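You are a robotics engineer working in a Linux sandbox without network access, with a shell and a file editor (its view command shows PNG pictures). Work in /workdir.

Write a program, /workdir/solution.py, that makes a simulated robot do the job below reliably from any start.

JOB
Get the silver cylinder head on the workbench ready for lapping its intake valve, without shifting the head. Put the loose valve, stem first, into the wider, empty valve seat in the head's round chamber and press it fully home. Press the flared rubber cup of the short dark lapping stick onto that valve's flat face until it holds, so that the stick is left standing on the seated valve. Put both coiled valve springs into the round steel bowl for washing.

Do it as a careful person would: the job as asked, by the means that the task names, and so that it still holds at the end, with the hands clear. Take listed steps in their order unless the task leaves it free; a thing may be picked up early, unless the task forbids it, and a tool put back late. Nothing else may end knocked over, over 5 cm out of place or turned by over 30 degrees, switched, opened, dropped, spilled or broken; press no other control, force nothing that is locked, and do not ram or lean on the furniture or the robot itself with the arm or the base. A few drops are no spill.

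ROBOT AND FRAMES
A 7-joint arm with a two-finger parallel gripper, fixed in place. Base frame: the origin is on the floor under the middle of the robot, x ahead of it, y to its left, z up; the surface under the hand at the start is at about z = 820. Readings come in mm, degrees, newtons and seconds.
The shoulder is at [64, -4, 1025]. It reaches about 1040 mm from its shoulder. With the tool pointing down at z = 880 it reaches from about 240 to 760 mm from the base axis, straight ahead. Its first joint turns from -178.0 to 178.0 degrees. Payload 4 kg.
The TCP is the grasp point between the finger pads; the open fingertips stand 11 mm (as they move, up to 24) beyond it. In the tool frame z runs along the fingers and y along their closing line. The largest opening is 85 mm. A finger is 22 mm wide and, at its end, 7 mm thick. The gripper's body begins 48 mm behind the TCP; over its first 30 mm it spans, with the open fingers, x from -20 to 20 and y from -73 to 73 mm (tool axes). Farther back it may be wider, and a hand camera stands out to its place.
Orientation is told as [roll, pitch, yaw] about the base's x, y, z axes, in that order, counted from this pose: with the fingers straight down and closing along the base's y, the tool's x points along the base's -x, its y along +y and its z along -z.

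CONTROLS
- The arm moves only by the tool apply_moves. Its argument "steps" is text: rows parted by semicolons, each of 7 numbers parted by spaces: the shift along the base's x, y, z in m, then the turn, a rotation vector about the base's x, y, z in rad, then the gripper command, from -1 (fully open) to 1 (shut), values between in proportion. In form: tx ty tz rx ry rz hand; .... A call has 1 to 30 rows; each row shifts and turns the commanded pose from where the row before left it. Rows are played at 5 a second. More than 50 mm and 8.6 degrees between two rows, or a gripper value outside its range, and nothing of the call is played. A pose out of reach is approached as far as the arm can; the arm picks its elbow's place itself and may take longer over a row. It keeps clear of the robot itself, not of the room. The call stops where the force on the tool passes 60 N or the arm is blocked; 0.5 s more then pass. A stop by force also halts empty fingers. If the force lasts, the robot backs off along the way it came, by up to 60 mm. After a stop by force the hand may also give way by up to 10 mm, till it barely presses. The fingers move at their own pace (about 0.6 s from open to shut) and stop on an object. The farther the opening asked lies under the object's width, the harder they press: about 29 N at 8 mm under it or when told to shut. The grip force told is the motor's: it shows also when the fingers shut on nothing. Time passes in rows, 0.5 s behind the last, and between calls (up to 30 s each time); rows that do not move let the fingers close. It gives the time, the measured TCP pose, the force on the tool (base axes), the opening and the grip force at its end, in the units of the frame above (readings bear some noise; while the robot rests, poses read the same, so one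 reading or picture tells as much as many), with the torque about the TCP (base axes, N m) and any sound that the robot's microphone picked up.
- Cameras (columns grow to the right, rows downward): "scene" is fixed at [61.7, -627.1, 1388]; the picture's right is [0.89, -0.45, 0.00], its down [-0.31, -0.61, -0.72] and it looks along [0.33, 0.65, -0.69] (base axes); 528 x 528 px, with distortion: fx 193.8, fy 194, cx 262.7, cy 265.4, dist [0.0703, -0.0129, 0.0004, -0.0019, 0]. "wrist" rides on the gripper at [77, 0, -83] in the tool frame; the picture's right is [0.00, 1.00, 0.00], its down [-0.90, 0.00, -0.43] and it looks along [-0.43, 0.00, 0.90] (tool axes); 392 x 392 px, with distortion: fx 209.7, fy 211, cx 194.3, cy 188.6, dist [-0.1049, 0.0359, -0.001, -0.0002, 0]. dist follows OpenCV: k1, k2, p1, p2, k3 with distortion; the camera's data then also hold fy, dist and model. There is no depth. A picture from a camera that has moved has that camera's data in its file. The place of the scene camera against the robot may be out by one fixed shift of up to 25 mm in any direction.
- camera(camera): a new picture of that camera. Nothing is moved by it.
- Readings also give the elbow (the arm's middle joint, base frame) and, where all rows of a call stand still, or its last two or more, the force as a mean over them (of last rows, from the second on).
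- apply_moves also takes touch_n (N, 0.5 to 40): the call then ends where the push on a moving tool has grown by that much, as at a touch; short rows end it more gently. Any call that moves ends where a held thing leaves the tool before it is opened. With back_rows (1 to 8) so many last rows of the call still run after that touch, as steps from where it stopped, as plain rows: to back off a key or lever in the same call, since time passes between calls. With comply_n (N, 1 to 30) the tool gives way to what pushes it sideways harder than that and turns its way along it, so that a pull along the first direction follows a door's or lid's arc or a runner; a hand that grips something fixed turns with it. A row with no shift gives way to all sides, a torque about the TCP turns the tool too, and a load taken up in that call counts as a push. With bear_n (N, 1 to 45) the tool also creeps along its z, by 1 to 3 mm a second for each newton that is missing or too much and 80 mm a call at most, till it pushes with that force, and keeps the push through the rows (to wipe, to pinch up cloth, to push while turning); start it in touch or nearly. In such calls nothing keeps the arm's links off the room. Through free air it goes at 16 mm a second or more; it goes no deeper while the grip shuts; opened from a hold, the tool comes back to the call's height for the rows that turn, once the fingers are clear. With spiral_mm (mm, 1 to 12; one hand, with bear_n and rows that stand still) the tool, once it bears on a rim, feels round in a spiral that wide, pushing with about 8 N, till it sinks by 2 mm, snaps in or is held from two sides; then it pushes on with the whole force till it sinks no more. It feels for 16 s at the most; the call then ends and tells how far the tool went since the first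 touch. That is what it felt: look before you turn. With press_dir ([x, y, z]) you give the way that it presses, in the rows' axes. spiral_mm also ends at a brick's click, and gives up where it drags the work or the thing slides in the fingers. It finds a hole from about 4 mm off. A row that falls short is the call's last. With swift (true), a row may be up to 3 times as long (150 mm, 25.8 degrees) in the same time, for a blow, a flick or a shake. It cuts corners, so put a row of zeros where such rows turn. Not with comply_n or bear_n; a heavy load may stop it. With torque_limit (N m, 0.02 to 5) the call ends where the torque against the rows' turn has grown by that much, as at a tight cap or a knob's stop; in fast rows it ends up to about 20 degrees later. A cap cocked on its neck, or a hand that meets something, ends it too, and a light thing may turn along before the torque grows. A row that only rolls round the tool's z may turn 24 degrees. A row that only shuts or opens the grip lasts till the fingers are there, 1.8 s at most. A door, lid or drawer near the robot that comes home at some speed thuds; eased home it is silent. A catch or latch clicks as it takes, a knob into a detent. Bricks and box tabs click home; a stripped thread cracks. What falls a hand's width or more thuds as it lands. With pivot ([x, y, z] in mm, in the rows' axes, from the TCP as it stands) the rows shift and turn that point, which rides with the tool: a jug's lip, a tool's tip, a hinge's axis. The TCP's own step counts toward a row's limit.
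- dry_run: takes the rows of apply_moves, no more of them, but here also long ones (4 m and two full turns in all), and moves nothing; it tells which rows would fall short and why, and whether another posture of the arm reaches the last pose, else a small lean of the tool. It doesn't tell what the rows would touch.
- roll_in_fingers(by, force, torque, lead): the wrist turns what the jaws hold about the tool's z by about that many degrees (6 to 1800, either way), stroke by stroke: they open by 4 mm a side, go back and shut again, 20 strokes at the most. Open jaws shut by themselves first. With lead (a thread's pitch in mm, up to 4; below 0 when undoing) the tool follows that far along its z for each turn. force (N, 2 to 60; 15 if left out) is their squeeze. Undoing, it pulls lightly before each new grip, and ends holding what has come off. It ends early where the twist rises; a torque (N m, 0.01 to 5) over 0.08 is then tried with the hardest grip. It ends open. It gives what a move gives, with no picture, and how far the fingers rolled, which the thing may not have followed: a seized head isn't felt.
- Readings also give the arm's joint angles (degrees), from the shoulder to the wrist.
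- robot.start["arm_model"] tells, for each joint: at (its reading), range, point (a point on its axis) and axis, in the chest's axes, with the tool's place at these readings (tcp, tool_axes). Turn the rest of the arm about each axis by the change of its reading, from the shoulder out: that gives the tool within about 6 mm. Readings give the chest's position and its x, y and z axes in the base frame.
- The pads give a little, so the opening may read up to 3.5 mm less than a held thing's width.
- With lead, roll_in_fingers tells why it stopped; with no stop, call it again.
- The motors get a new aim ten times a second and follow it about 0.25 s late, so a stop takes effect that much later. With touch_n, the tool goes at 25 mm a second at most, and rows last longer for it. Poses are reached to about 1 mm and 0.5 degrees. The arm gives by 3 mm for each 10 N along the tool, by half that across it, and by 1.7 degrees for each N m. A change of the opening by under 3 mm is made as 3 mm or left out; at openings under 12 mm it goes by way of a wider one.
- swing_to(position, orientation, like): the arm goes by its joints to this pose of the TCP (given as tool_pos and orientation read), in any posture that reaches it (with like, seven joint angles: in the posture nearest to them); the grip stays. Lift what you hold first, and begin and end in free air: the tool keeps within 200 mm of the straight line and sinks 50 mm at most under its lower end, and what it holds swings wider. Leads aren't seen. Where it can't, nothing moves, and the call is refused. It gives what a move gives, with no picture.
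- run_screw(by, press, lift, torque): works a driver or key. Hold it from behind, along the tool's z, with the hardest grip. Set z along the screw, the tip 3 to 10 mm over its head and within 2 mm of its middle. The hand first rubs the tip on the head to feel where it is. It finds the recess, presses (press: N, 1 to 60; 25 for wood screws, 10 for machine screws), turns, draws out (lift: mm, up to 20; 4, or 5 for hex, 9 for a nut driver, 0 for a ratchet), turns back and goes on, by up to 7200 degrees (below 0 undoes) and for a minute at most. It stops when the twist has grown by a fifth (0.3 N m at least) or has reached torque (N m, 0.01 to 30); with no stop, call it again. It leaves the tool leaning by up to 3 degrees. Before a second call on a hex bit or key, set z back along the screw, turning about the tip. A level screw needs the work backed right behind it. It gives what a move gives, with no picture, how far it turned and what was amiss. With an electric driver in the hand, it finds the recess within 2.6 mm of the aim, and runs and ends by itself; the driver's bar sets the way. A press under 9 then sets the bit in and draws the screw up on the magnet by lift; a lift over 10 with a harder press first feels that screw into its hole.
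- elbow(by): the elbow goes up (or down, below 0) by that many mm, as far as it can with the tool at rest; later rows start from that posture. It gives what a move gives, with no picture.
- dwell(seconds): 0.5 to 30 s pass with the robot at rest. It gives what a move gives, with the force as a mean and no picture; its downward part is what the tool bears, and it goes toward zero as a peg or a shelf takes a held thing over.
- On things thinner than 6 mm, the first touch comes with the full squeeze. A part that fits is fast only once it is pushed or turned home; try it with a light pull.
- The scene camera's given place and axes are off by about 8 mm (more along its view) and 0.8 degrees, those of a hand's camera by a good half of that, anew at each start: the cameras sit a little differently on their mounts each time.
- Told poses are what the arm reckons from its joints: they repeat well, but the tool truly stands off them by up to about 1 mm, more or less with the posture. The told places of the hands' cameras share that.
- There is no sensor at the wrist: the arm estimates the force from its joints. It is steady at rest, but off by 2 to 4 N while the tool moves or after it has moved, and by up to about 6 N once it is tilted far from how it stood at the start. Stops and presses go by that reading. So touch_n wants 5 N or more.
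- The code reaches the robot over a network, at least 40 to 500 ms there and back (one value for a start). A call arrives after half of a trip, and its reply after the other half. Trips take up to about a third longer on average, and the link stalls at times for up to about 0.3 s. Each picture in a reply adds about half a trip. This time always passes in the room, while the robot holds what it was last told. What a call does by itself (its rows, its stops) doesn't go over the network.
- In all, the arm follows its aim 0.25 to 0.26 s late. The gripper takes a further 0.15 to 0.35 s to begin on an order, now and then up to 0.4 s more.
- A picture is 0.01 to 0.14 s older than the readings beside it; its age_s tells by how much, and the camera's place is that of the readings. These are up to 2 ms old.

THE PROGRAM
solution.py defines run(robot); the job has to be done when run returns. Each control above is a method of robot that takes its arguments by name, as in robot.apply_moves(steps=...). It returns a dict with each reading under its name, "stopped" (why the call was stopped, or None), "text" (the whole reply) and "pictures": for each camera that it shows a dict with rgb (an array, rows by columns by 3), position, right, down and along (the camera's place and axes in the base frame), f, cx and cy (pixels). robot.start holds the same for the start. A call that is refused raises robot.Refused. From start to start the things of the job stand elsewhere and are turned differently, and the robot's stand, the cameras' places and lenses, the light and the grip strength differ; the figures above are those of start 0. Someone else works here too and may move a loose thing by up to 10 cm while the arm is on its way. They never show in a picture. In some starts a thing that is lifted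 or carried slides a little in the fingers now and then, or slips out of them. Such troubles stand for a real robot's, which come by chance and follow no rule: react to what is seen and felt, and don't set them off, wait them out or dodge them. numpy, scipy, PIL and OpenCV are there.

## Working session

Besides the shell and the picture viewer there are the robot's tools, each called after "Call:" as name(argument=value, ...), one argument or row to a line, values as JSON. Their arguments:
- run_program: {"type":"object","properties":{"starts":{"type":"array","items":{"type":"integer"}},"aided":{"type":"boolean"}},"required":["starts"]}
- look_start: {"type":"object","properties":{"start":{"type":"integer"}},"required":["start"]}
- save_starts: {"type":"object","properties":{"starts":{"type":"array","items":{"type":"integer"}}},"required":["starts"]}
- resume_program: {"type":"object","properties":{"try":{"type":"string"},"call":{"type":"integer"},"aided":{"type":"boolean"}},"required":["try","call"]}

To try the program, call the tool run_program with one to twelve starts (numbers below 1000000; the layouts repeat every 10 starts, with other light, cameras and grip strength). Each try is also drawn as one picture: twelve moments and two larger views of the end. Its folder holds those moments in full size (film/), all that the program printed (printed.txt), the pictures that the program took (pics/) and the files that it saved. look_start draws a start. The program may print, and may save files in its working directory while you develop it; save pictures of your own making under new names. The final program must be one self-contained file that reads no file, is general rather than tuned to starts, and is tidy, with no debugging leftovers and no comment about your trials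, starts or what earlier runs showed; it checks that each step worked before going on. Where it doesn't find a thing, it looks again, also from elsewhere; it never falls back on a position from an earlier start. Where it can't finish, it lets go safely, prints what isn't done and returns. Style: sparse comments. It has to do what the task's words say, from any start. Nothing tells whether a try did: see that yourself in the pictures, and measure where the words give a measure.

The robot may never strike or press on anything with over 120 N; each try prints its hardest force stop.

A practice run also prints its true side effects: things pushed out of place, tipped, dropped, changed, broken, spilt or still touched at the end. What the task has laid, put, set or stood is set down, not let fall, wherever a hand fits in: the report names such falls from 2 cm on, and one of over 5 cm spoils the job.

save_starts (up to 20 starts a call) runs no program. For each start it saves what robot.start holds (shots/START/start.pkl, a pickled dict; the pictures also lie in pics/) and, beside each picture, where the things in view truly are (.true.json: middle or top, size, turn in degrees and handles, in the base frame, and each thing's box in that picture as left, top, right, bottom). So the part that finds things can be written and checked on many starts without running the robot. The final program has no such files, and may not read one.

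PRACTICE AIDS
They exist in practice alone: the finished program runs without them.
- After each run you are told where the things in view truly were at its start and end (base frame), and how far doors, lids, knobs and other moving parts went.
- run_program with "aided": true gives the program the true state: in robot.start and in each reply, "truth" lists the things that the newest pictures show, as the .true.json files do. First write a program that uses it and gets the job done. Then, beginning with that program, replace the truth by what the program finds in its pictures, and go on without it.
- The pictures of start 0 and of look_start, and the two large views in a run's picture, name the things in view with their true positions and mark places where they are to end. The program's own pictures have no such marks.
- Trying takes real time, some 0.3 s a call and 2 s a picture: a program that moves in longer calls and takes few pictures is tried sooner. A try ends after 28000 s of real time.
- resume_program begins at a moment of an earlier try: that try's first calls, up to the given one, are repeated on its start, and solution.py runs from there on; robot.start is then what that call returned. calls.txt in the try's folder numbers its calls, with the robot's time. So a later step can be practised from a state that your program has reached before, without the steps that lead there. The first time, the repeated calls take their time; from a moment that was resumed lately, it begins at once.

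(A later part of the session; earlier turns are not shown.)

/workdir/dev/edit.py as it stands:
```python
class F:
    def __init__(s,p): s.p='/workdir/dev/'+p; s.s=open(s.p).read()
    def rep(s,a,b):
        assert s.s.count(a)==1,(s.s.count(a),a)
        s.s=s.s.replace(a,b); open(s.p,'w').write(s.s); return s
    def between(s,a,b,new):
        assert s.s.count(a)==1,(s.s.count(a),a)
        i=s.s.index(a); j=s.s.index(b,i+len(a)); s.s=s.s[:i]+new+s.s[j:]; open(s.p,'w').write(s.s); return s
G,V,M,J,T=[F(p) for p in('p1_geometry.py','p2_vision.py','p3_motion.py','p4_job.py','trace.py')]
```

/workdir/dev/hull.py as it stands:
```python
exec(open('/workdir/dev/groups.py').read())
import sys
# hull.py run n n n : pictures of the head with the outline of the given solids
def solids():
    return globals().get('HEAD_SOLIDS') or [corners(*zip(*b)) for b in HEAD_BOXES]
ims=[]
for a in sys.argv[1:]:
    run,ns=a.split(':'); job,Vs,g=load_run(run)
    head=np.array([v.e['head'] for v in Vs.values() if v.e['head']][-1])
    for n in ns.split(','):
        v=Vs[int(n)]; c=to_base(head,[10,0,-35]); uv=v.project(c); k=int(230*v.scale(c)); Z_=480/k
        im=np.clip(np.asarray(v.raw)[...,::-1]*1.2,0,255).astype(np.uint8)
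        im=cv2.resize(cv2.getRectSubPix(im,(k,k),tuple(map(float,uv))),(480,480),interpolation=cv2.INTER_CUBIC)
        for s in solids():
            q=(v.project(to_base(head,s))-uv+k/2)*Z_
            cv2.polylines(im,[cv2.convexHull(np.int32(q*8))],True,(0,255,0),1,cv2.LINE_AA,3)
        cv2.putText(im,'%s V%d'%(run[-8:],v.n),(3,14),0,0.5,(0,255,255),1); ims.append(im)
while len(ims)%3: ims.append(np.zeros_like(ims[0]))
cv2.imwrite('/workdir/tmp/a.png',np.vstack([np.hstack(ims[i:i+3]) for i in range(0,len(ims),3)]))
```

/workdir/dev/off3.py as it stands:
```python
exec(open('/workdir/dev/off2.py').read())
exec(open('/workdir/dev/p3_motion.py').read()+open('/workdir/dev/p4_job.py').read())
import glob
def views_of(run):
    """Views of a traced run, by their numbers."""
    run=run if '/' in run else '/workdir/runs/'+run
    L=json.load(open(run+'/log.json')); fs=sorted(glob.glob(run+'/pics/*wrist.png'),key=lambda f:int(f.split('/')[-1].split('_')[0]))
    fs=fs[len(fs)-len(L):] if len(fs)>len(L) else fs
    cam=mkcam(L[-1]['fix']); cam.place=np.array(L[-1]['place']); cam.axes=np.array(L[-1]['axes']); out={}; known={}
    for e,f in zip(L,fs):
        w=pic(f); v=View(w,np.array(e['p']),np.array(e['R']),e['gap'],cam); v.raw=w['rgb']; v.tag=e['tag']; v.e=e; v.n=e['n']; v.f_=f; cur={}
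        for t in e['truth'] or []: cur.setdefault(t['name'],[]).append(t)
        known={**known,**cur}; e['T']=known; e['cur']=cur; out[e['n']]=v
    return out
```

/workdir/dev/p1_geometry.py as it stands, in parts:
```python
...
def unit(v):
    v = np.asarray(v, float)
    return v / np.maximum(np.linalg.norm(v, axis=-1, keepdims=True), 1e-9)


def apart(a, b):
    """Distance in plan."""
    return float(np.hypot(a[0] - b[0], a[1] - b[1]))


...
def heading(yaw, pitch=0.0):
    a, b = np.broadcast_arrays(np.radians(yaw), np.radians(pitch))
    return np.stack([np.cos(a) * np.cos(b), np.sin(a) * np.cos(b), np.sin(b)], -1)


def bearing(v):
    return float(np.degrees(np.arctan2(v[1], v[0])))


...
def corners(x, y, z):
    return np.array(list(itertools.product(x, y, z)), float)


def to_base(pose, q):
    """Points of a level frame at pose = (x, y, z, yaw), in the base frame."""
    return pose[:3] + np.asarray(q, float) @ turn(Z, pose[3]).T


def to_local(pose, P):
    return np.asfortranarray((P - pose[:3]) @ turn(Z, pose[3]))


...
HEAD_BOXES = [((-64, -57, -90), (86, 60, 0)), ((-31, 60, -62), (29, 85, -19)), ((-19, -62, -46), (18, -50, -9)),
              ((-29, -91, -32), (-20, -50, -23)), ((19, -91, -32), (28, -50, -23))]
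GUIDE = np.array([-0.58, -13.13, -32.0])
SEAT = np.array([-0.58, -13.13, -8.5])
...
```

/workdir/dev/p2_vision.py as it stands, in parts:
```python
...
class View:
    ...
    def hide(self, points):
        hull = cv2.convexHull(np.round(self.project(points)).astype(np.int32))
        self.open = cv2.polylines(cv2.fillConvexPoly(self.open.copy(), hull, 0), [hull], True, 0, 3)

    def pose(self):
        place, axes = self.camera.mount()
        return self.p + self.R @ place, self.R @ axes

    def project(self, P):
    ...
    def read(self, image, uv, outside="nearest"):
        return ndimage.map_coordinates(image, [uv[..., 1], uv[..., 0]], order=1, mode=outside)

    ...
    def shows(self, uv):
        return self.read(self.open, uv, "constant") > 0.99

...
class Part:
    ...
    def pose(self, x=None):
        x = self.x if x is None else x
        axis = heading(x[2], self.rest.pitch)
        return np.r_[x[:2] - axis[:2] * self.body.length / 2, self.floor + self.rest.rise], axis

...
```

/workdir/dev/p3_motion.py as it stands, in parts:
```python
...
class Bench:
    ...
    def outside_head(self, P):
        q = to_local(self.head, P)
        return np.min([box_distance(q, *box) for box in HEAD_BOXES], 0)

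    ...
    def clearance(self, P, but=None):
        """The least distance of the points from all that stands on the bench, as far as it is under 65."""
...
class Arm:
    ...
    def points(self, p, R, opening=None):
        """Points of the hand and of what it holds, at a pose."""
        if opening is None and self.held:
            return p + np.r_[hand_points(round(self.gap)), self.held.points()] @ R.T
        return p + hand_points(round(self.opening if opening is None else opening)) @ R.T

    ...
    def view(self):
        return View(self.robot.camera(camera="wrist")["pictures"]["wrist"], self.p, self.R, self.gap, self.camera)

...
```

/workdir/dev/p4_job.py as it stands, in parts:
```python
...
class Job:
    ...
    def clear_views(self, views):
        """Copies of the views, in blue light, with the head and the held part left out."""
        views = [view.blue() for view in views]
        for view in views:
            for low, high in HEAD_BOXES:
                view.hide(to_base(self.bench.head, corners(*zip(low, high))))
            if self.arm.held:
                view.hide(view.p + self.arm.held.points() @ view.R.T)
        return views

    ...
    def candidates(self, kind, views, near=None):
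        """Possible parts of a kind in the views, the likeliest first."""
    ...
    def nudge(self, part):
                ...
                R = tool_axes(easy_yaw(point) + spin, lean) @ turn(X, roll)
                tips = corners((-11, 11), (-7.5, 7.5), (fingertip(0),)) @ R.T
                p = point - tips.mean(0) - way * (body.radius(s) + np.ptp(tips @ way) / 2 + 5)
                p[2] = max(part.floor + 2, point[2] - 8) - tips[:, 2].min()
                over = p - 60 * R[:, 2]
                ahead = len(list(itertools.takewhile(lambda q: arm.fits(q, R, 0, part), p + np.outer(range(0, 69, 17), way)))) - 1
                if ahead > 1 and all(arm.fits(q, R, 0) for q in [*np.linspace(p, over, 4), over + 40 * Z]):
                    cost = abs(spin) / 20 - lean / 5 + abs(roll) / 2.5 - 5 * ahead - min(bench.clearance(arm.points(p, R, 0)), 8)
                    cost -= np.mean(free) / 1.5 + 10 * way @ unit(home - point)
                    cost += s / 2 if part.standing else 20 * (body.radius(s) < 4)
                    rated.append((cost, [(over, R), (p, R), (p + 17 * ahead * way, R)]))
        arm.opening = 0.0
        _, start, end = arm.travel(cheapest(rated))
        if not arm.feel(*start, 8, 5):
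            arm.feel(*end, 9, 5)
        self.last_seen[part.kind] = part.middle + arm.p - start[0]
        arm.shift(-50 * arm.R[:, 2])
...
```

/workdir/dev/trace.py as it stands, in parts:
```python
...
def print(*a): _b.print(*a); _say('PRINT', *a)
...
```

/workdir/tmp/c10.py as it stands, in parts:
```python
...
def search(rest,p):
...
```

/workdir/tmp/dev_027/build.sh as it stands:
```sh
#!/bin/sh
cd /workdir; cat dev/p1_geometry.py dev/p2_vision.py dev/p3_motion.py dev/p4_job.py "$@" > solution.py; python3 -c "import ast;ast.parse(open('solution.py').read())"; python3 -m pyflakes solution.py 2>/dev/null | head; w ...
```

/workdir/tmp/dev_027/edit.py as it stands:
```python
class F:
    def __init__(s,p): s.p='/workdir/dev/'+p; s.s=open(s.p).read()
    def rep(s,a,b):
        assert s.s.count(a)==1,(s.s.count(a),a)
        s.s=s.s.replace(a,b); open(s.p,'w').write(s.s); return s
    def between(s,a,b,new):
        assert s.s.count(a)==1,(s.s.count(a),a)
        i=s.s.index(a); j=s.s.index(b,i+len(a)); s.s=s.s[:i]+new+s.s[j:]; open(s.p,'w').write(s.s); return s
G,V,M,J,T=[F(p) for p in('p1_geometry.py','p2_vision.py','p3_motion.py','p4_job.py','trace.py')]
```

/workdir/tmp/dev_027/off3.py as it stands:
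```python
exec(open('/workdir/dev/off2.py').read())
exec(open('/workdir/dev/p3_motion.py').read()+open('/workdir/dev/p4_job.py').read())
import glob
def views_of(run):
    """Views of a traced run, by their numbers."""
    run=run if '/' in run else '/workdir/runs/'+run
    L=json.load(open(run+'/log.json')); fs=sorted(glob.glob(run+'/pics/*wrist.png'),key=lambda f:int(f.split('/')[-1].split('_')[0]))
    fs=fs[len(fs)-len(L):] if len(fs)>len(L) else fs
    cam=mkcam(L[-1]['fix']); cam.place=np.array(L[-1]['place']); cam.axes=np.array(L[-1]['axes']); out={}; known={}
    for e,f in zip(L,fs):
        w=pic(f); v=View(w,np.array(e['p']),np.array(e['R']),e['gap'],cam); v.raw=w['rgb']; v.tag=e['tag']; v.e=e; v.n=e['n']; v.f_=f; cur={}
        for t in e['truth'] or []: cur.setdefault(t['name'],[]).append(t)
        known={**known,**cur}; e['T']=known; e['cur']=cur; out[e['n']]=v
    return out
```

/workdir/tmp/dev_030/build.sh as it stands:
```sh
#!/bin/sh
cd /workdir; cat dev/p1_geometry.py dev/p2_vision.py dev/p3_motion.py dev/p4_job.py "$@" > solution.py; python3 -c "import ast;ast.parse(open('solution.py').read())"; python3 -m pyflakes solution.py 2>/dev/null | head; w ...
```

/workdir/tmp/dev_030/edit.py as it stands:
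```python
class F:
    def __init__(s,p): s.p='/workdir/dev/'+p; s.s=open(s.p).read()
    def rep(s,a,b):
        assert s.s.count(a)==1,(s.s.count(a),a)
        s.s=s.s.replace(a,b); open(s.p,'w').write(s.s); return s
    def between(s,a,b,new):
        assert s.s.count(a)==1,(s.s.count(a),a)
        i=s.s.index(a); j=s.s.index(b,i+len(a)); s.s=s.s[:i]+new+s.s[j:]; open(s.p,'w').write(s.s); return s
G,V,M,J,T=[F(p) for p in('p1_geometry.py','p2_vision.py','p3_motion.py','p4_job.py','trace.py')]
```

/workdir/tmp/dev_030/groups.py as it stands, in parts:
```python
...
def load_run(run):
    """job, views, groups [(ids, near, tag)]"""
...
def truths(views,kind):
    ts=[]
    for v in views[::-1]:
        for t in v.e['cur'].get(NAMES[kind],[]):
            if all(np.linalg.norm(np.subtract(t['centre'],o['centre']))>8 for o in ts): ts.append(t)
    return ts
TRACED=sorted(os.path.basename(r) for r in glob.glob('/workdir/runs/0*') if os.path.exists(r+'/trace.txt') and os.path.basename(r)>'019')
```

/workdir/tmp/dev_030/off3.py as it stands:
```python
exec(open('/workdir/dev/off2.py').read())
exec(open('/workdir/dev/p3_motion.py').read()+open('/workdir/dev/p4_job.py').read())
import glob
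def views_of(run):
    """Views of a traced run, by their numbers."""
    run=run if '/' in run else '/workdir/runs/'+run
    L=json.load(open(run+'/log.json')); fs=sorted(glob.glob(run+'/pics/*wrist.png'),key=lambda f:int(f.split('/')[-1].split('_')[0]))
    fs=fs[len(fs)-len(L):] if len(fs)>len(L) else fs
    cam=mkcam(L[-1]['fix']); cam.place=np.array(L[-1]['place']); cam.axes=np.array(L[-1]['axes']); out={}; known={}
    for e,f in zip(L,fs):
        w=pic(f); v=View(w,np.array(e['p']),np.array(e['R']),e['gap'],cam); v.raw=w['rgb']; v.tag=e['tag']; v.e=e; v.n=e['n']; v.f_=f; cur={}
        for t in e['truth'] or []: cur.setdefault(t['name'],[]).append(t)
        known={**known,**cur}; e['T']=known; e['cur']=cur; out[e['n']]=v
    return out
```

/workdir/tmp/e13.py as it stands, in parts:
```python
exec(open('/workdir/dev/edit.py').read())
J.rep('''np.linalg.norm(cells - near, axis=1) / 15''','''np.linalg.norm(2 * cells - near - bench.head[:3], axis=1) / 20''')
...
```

View /workdir/tmp/a.png

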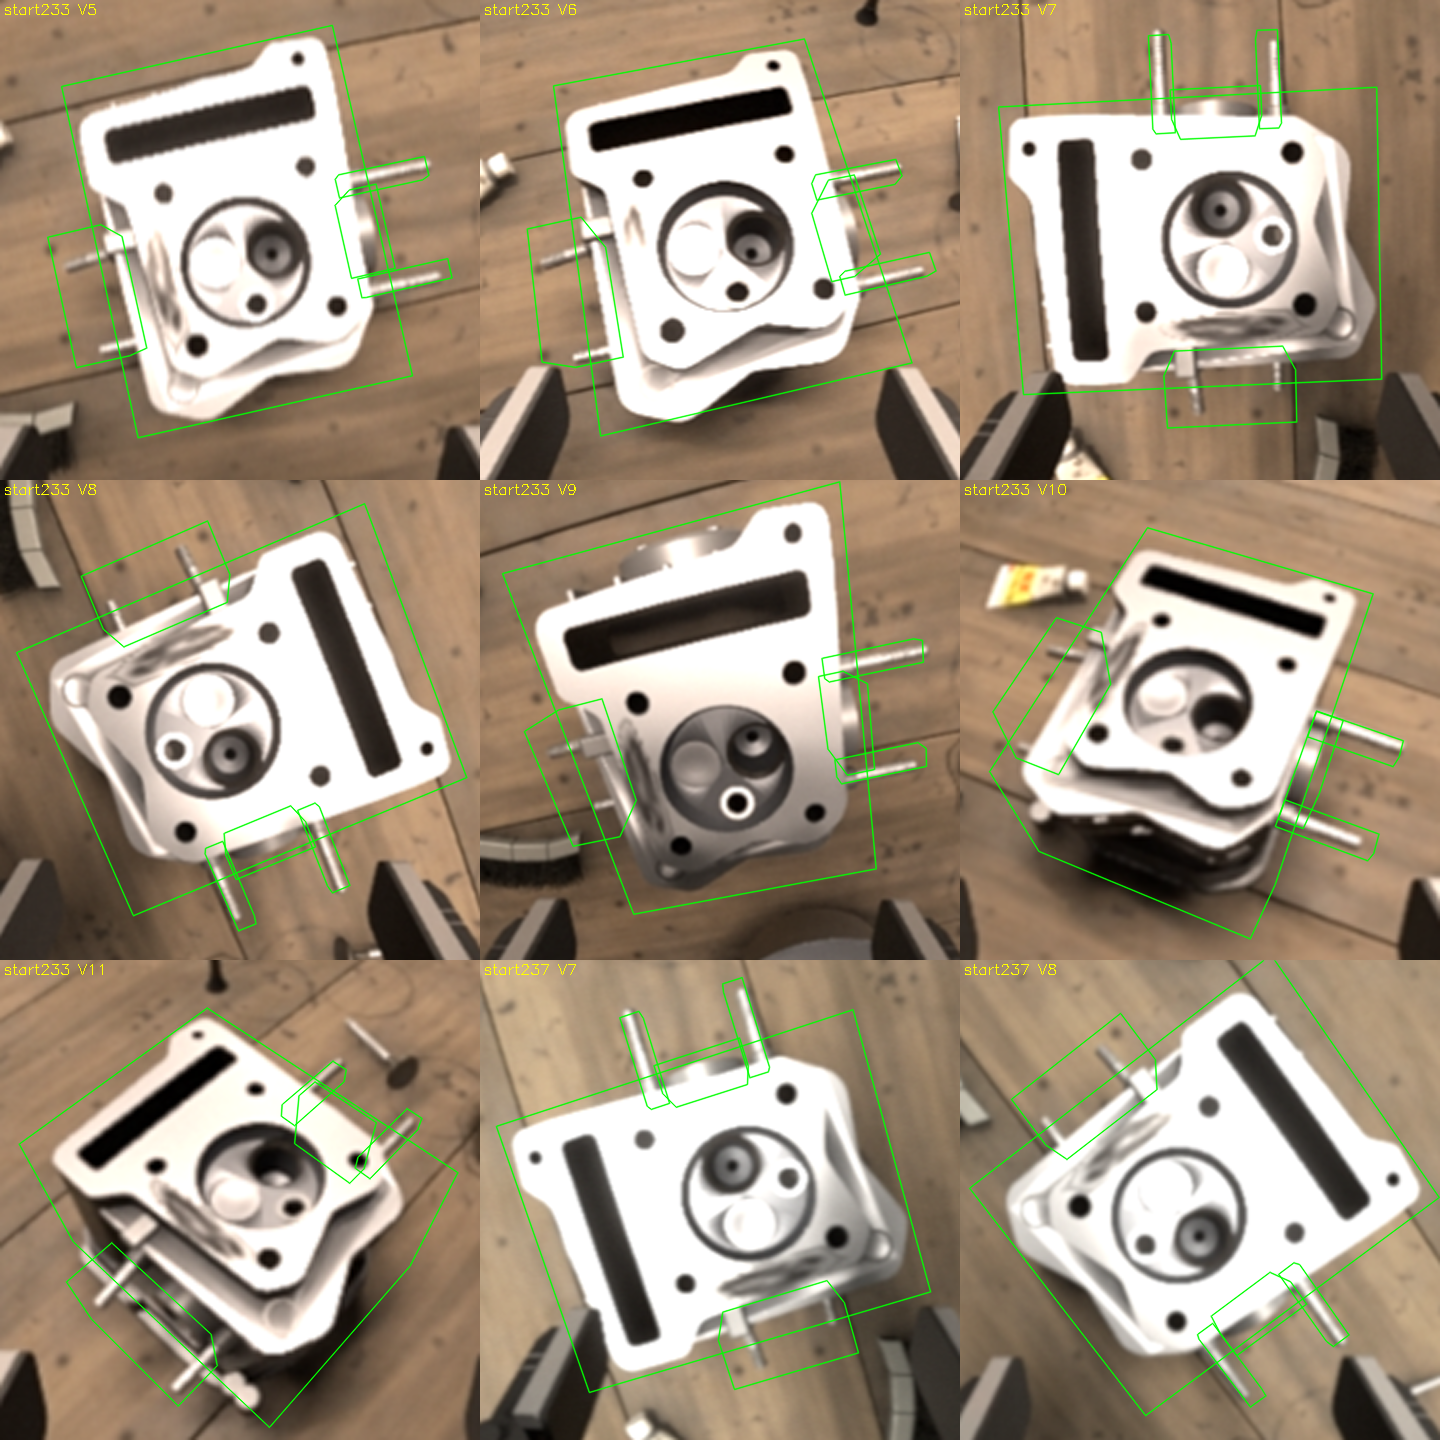

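```bash
cd /workdir; cat > dev/carve.py <<'EOF'
exec(open('/workdir/dev/groups.py').read())
xs,ys,zs=np.arange(-76,100,2.),np.arange(-100,100,2.),np.arange(-88,4,4.)
Q=corners(xs,ys,zs); wood=np.zeros(len(Q)); seen=np.zeros(len(Q)); n=0
bins={}
for run in [r for r in TRACED if r>'028'][:46]:
    try: Vs=views_of(run)
    except Exception as e: print(run,e); continue
    L=[v for v in Vs.values() if v.e['head']]
    if len(L)<12: continue
    head=np.array(L[10].e['head']); L[0].camera.fix=np.array(L[10].e['fix']); P=to_base(head,Q)
    ringp=to_base(head,np.vstack([r*heading(np.arange(0,360,6)) for r in (130,160,190)])+[10,0,-90])
    for v in L[:70]:
        if v.e['held']: continue
        eye=to_local(head,v.pose()[0][None])[0]; d=np.linalg.norm(eye-[10,0,-45])
        if d>380 or not v.shows(v.project(head[None,:3]))[0]: continue
        uv=v.project(ringp); ok=v.shows(uv)
        if ok.sum()<30: continue
        rb=np.log((v.rgb[...,0]+6)/(v.rgb[...,2]+6)); w=np.median(v.read(rb,uv[ok])); g=np.median(v.read(v.gray,uv[ok]))
        mask=((np.abs(rb-w)<0.1)&(v.gray<1.5*g)&(v.gray>0.3*g)).astype(np.float32)
        uv=v.project(P); s=v.shows(uv); m=v.read(mask,uv)*s
        key=(int(bearing(eye-[10,0,0])//30), int(np.degrees(np.arcsin(unit(eye-[10,0,-45])[2]))//15))
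        b=bins.setdefault(key,[0,0,0]); b[0]=b[0]+m; b[1]=b[1]+s; b[2]+=1; n+=1
print(n,{k:b[2] for k,b in sorted(bins.items())})
F=np.max([b[0]/(b[1]+1.5) for b in bins.values() if b[2]>=3],0).reshape(len(xs),len(ys),len(zs))
np.save('/workdir/tmp/hull.npy',F)
ims=[]
for k in range(0,len(zs),2):
    im=cv2.cvtColor(cv2.resize(np.uint8(255*(1-F[:,:,k].T[::-1])),None,fx=4,fy=4,interpolation=cv2.INTER_NEAREST),cv2.COLOR_GRAY2BGR)
    for x in range(-60,100,20): cv2.line(im,(int((x+77)*2),0),(int((x+77)*2),400),(0,120,255) if x else (0,0,255),1)
    for y in range(-80,100,20): cv2.line(im,(0,int((99-y)*2)),(352,int((99-y)*2)),(0,120,255) if y else (0,0,255),1)
    cv2.putText(im,'z %d'%zs[k],(3,14),0,0.5,(0,255,255),1); ims.append(im)
cv2.imwrite('/workdir/tmp/a.png',np.vstack([np.hstack(ims[i:i+4]) for i in range(0,12,4)]))
EOF
time python3 dev/carve.py
```

```text
1156 {(-6, 3): 127, (-6, 4): 41, (-6, 5): 39, (-5, 3): 47, (-5, 4): 11, (-5, 5): 13, (-4, 3): 93, (-4, 4): 21, (-4, 5): 9, (-3, 3): 113, (-3, 4): 13, (-3, 5): 4, (-2, 3): 5, (-2, 4): 11, (-2, 5): 5, (-1, 2): 1, (-1, 3): 2, (-1, 4): 34, (-1, 5): 45, (0, 3): 3, (0, 4): 8, (0, 5): 7, (1, 3): 1, (2, 3): 1, (2, 4): 6, (2, 5): 14, (3, 3): 1, (3, 4): 12, (3, 5): 9, (4, 3): 80, (4, 4): 47, (4, 5): 11, (5, 3): 32, (5, 4): 48, (5, 5): 242}
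real	1m36.131s
user	2m13.763s
sys	0m7.864s
```

View /workdir/tmp/a.png

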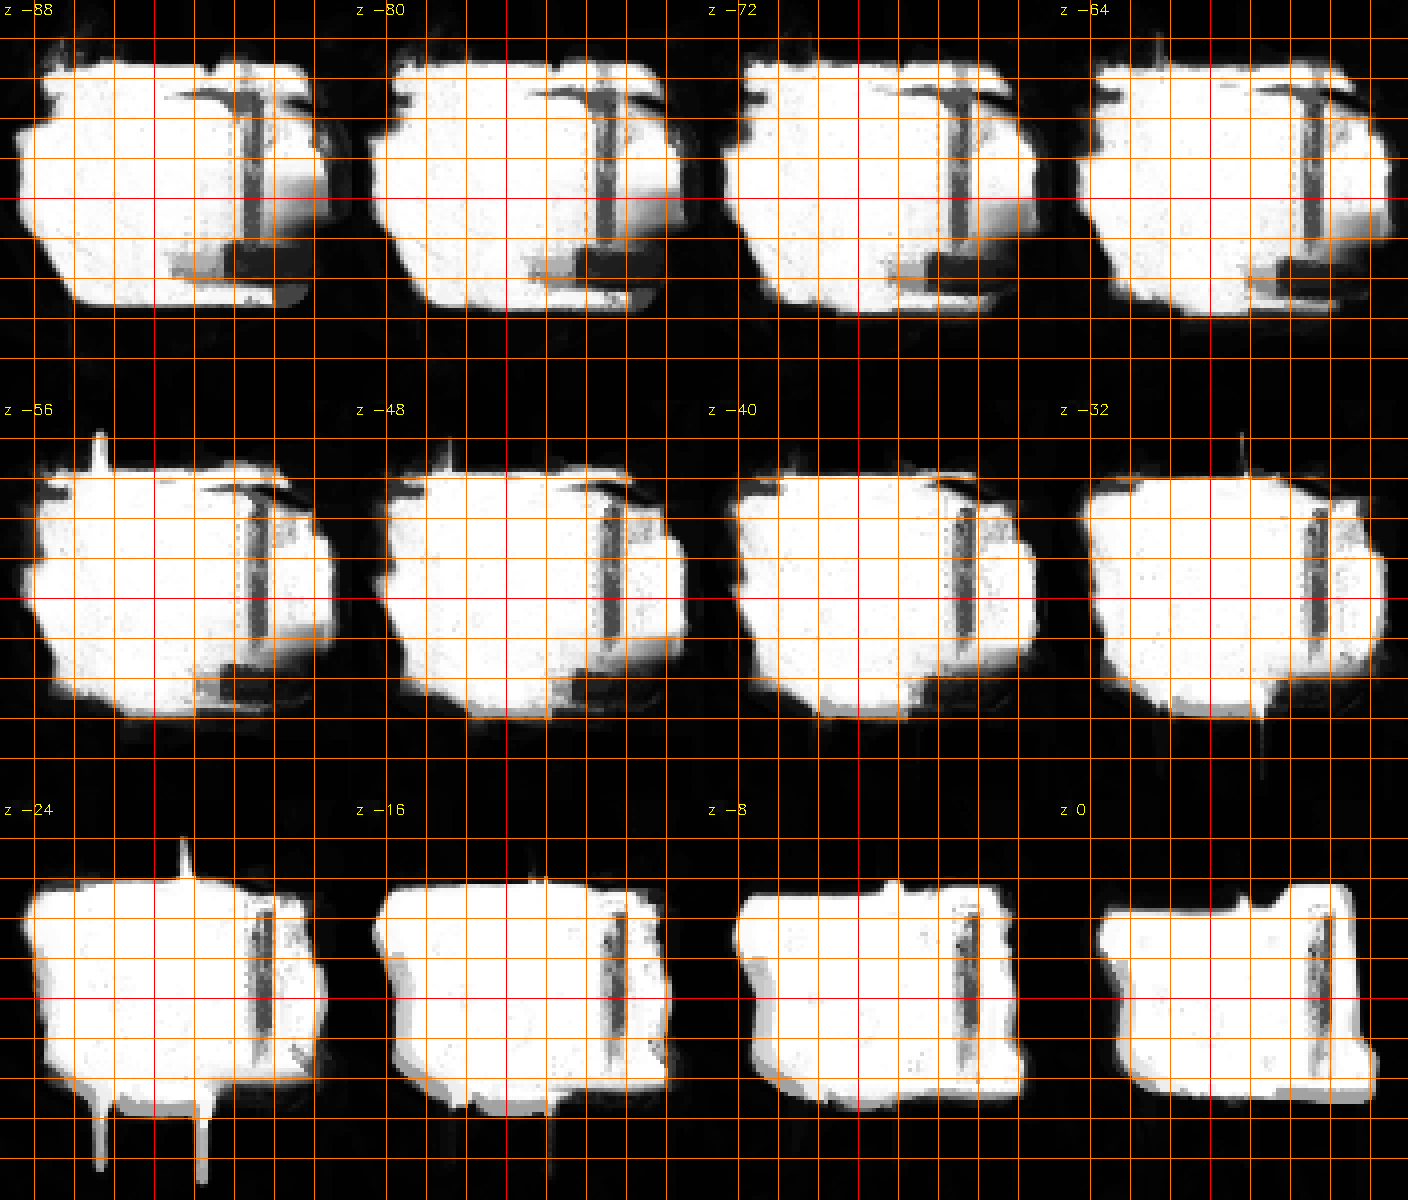

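```bash
cd /workdir; cp -r dev tmp/dev_032; cat dev/off3.py; python3 - <<'EOF'
exec(open('/workdir/dev/edit.py').read())
G.rep("""GUIDE = np.array""","""HEAD_PLAN = [(-54, -36), (-28, -50), (83, -49), (86, 10), (72, 56), (20, 60), (-55, 58), (-63, 38)]
HEAD_SOLIDS = [np.array([(x, y, z) for x, y in HEAD_PLAN for z in (-90, -2)]), corners((-17, 16), (0, -57), (-44, -11))]
HEAD_SOLIDS += [corners((x - 2, x + 2), (0, y), (z - 2, z + 2))
                for x, y, z in ((-25.5, -88, -27), (24, -90, -27), (-27, 83, -56), (15, 80, -24))]
GUIDE = np.array""")
J.rep("""            for low, high in HEAD_BOXES:
                view.hide(to_base(self.bench.head, corners(*zip(low, high))))
""","""            for solid in HEAD_SOLIDS:
                view.hide(to_base(self.bench.head, solid))
""")
EOF
dev/build.sh; python3 dev/hull.py 032_start233:5,7,8,10,11 032_start237:7; nproc
```

```text
exec(open('/workdir/dev/off2.py').read())
exec(open('/workdir/dev/p3_motion.py').read()+open('/workdir/dev/p4_job.py').read())
import glob
def views_of(run):
    """Views of a traced run, by their numbers."""
    run=run if '/' in run else '/workdir/runs/'+run
    L=json.load(open(run+'/log.json')); fs=sorted(glob.glob(run+'/pics/*wrist.png'),key=lambda f:int(f.split('/')[-1].split('_')[0]))
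    fs=fs[len(fs)-len(L):] if len(fs)>len(L) else fs
    cam=mkcam(L[-1]['fix']); cam.place=np.array(L[-1]['place']); cam.axes=np.array(L[-1]['axes']); out={}; known={}
    for e,f in zip(L,fs):
        w=pic(f); v=View(w,np.array(e['p']),np.array(e['R']),e['gap'],cam); v.raw=w['rgb']; v.tag=e['tag']; v.e=e; v.n=e['n']; v.f_=f; cur={}
        for t in e['truth'] or []: cur.setdefault(t['name'],[]).append(t)
        known={**known,**cur}; e['T']=known; e['cur']=cur; out[e['n']]=v
    return out
1483 solution.py
2
```

View /workdir/tmp/a.png

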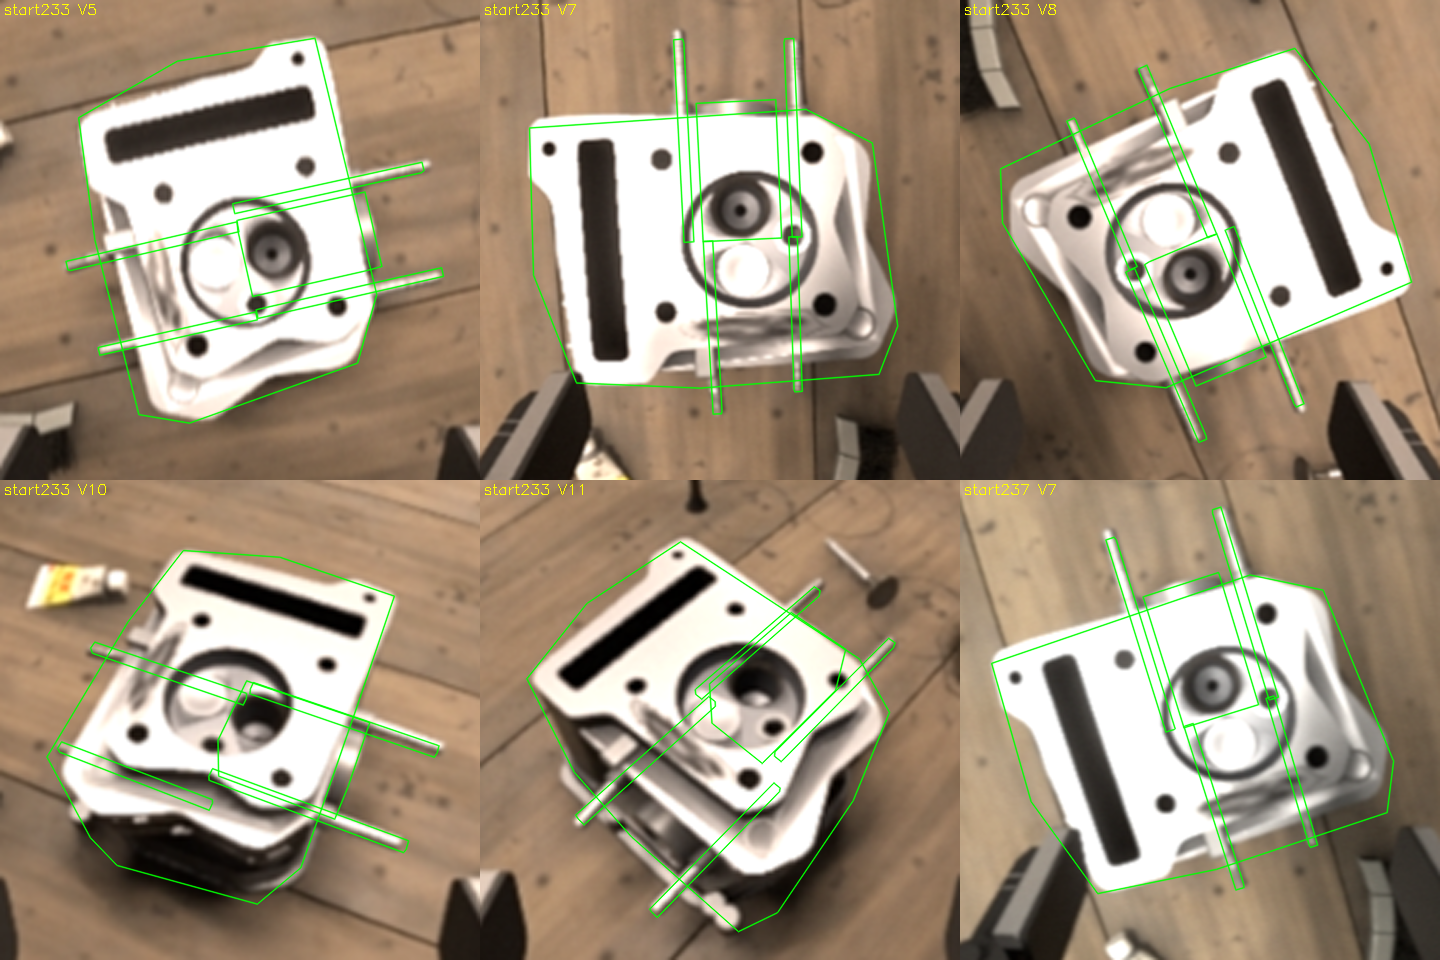

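```bash
cd /workdir; python3 - <<'EOF'
exec(open('/workdir/dev/edit.py').read())
G.rep("(-28, -50), (83, -49), (86, 10)","(-28, -51), (84, -51), (86, 10)")
G.rep("((-25.5, -88, -27), (24, -90, -27), (-27, 83, -56), (15, 80, -24))","((-25.5, -90, -27), (24, -93, -27), (-27, 85, -56), (15, 82, -24))")
EOF
cat > dev/maskcmp.py <<'EOF'
exec(open('/workdir/dev/groups.py').read())
import sys
NEW=HEAD_SOLIDS; OLD=[corners(*zip(*b)) for b in HEAD_BOXES]
runs=[r for r in TRACED if r>'028'][int(sys.argv[1])::2]
for run in runs:
    try: job,Vs,groups=load_run(run)
    except Exception as e: print(run,'skip',e); continue
    job.failed=[]; list(Vs.values())[0].camera.fix=np.array(Vs[12].e['fix'])
    done=0
    for l in open('/workdir/runs/'+run+'/trace.txt'):
        m=re.search(r'candidates (\w+) \[([V\d, ]+)\] (\[[^\]]*\] )->',l)
        if not m: continue
        ids=tuple(int(a[1:]) for a in m[2].split(', '))
        if ids not in groups or len(ids)!=2: continue
        near=np.array(m[3].strip('[] ').split(),float)[:3]
        if job.bench.outside_head(near[None])[0]>55 or done>=7: continue
        done+=1; kind=m[1]; views=[Vs[i] for i in ids]; ts=truths(views,kind); out=[]
        for S in (OLD,NEW):
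            HEAD_SOLIDS=S
            ps=job.candidates(kind,job.clear_views(views),near)
            good=[p.score for p in ps if any(np.linalg.norm(p.middle-t['centre'])<7 for t in ts)]
            bad=[p.score for p in ps if not any(np.linalg.norm(p.middle-t['centre'])<7 for t in ts)]
            out+=[max(good,default=-1),max(bad,default=-1)]
        loc=[(to_local(job.bench.head,np.array(t['centre'])).round().tolist(),t['tilt']) for t in ts if apart(t['centre'],near)<130]
        print(run,kind,ids,np.round(out,2).tolist(),loc,flush=True)
EOF
(OMP_NUM_THREADS=1 timeout 560 python3 dev/maskcmp.py 0 > tmp/m0.txt 2>&1 &) ; OMP_NUM_THREADS=1 timeout 560 python3 dev/maskcmp.py 1 > tmp/m1.txt 2>&1; sleep 5; cat tmp/m0.txt tmp/m1.txt > tmp/m.txt; wc -l tmp/m.txt; python3 - <<'EOF'
import re
n=0;c=dict(tp_o=0,tp_n=0,fp_o=0,fp_n=0)
for l in open('/workdir/tmp/m.txt'):
    m=re.search(r'\) \[([^\]]*)\]',l)
    if not m: print(l.strip()[:150]); continue
    go,bo,gn,bn=map(float,m[1].split(','));n+=1
    a=(go>max(0,bo),gn>max(0,bn),bo>max(0,go),bn>max(0,gn))
    for k,v in zip(c,a): c[k]+=v
    if a[0]!=a[1] or a[2] or a[3]: print(l.strip())
print(n,c)
EOF
```

```text
107 tmp/m.txt
030_start211 valve (28, 29) [-1.0, -0.07, 0.01, -0.06] [([-52.0, 73.0, -83.0], 82)]
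030_start211 valve (66, 67) [-1.0, -0.05, 0.02, -0.04] [([-52.0, 73.0, -83.0], 82)]
030_start213 stick (30, 31) [-1.0, 0.2, -1.0, 0.2] [([161.0, -26.0, -73.0], 92)]
030_start215 valve (17, 18) [-1.0, 0.13, -1.0, 0.13] [([-97.0, -92.0, -76.0], 81)]
031_start222 stick (32, 33) [-1.0, 0.03, -1.0, 0.03] [([112.0, -2.0, -68.0], 92)]
031_start222 stick (34, 35) [-1.0, 0.22, -1.0, 0.18] [([112.0, -2.0, -68.0], 92)]
031_start222 stick (36, 37) [-1.0, 0.15, -1.0, 0.15] [([148.0, -65.0, -69.0], 92)]
032_start232 stick (46, 47) [-0.46, -0.12, 0.3, -0.12] [([98.0, 25.0, -82.0], 92)]
032_start232 stick (48, 49) [-1.0, -0.15, 0.35, -0.15] [([98.0, 25.0, -82.0], 92)]
032_start237 valve (17, 18) [-1.0, -0.21, 0.13, -0.21] [([-41.0, -81.0, -79.0], 81)]
030_start212 valve (20, 21) [-1.0, -0.18, 0.19, -0.18] [([-69.0, -31.0, -83.0], 82)]
030_start212 valve (60, 61) [-1.0, -0.1, 0.16, -0.1] [([-69.0, -31.0, -83.0], 82)]
030_start212 valve (98, 99) [-1.0, -0.17, 0.16, -0.17] [([-69.0, -31.0, -83.0], 82)]
030_start212 valve (138, 139) [-1.0, -0.12, 0.16, -0.12] [([-69.0, -31.0, -83.0], 82)]
031_start213 valve (17, 18) [-1.0, 0.3, -1.0, 0.3] [([35.0, -171.0, -73.0], 81)]
031_start213 stick (27, 28) [-1.0, 0.13, -1.0, 0.13] [([139.0, -117.0, -73.0], 92)]
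031_start224 stick (41, 42) [-1.0, -0.27, 0.16, -0.22] [([96.0, -52.0, -58.0], 0)]
031_start224 stick (52, 53) [-1.0, -0.2, 0.08, -0.2] [([96.0, -52.0, -58.0], 0)]
032_start233 valve (30, 31) [-1.0, -0.1, 0.19, -0.1] [([37.0, -71.0, -83.0], 81)]
032_start233 valve (49, 50) [-1.0, -0.11, 0.18, -0.11] [([37.0, -71.0, -83.0], 81)]
032_start235 valve (17, 18) [-1.0, 0.02, -1.0, -0.08] [([-77.0, -70.0, -90.0], 81)]
032_start235 valve (23, 24) [-1.0, 0.07, -1.0, 0.07] [([-84.0, -20.0, -90.0], 81)]
032_start235 stick (33, 34) [-1.0, 0.11, -1.0, 0.06] [([43.0, -77.0, -90.0], 92)]
032_start235 stick (35, 36) [-1.0, -0.21, -1.0, 0.01] [([-14.0, -59.0, -91.0], 92)]
032_start235 stick (50, 51) [-1.0, -0.24, -1.0, 0.03] [([-14.0, -59.0, -91.0], 92)]
107 {'tp_o': 41, 'tp_n': 54, 'fp_o': 10, 'fp_n': 11}
```

```bash
cd /workdir; python3 - <<'EOF'
exec(open('/workdir/dev/edit.py').read())
J.rep("""                continue
            for s, spin, lean, roll in""","""                continue
            gain = np.mean(free) / 2 + bench.clearance(part.points() + 60 * way + 50 * Z, part) / 3
            for s, spin, lean, roll in""")
J.rep("cost -= np.mean(free) / 1.5 + 10 * way @ unit(home - point)","cost -= gain + 10 * way @ unit(home - point)")
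EOF
dev/build.sh dev/trace.py; cat dev/story.py
```

```text
1587 solution.py
import sys,re,glob
# story.py batch start [max lines]: the trouble in a traced run, in short
for s in sys.argv[2].split(','):
  for d in glob.glob('/workdir/runs/%s_start%s'%(sys.argv[1],s)):
    print('==',s); on=False; n=0; seen=set()
    for l in open(d+'/trace.txt'):
        if 'FORCED' in l or 'PRINT' in l: on=True
        if not on or not re.search(r'!!|PRINT|put_aside|  nudge|  grasp <|set_down|HOLD|FORCED|on_head -> \[<|way_out <[^>]*> -> \[ *-?[1-9]|grasp -> False|= inspect -> \[\]',l): continue
        if 'heard: snap' in l or 'slipped out' in l: continue
        l=re.sub(r'\s+',' ',l.strip()); l=re.sub(r'(\d+)\.\d\d?(?=[ ,\]])(?![^\[]*err)',r'\1',l) if 'grasp <' not in l else l
        l=l.replace('= inspect -> []','-').replace('stops so far','')[:130]
        if l.endswith(' -'): print('-',end=' '); continue
        print(l); n+=1
        if n>=int(sys.argv[3]): break
```

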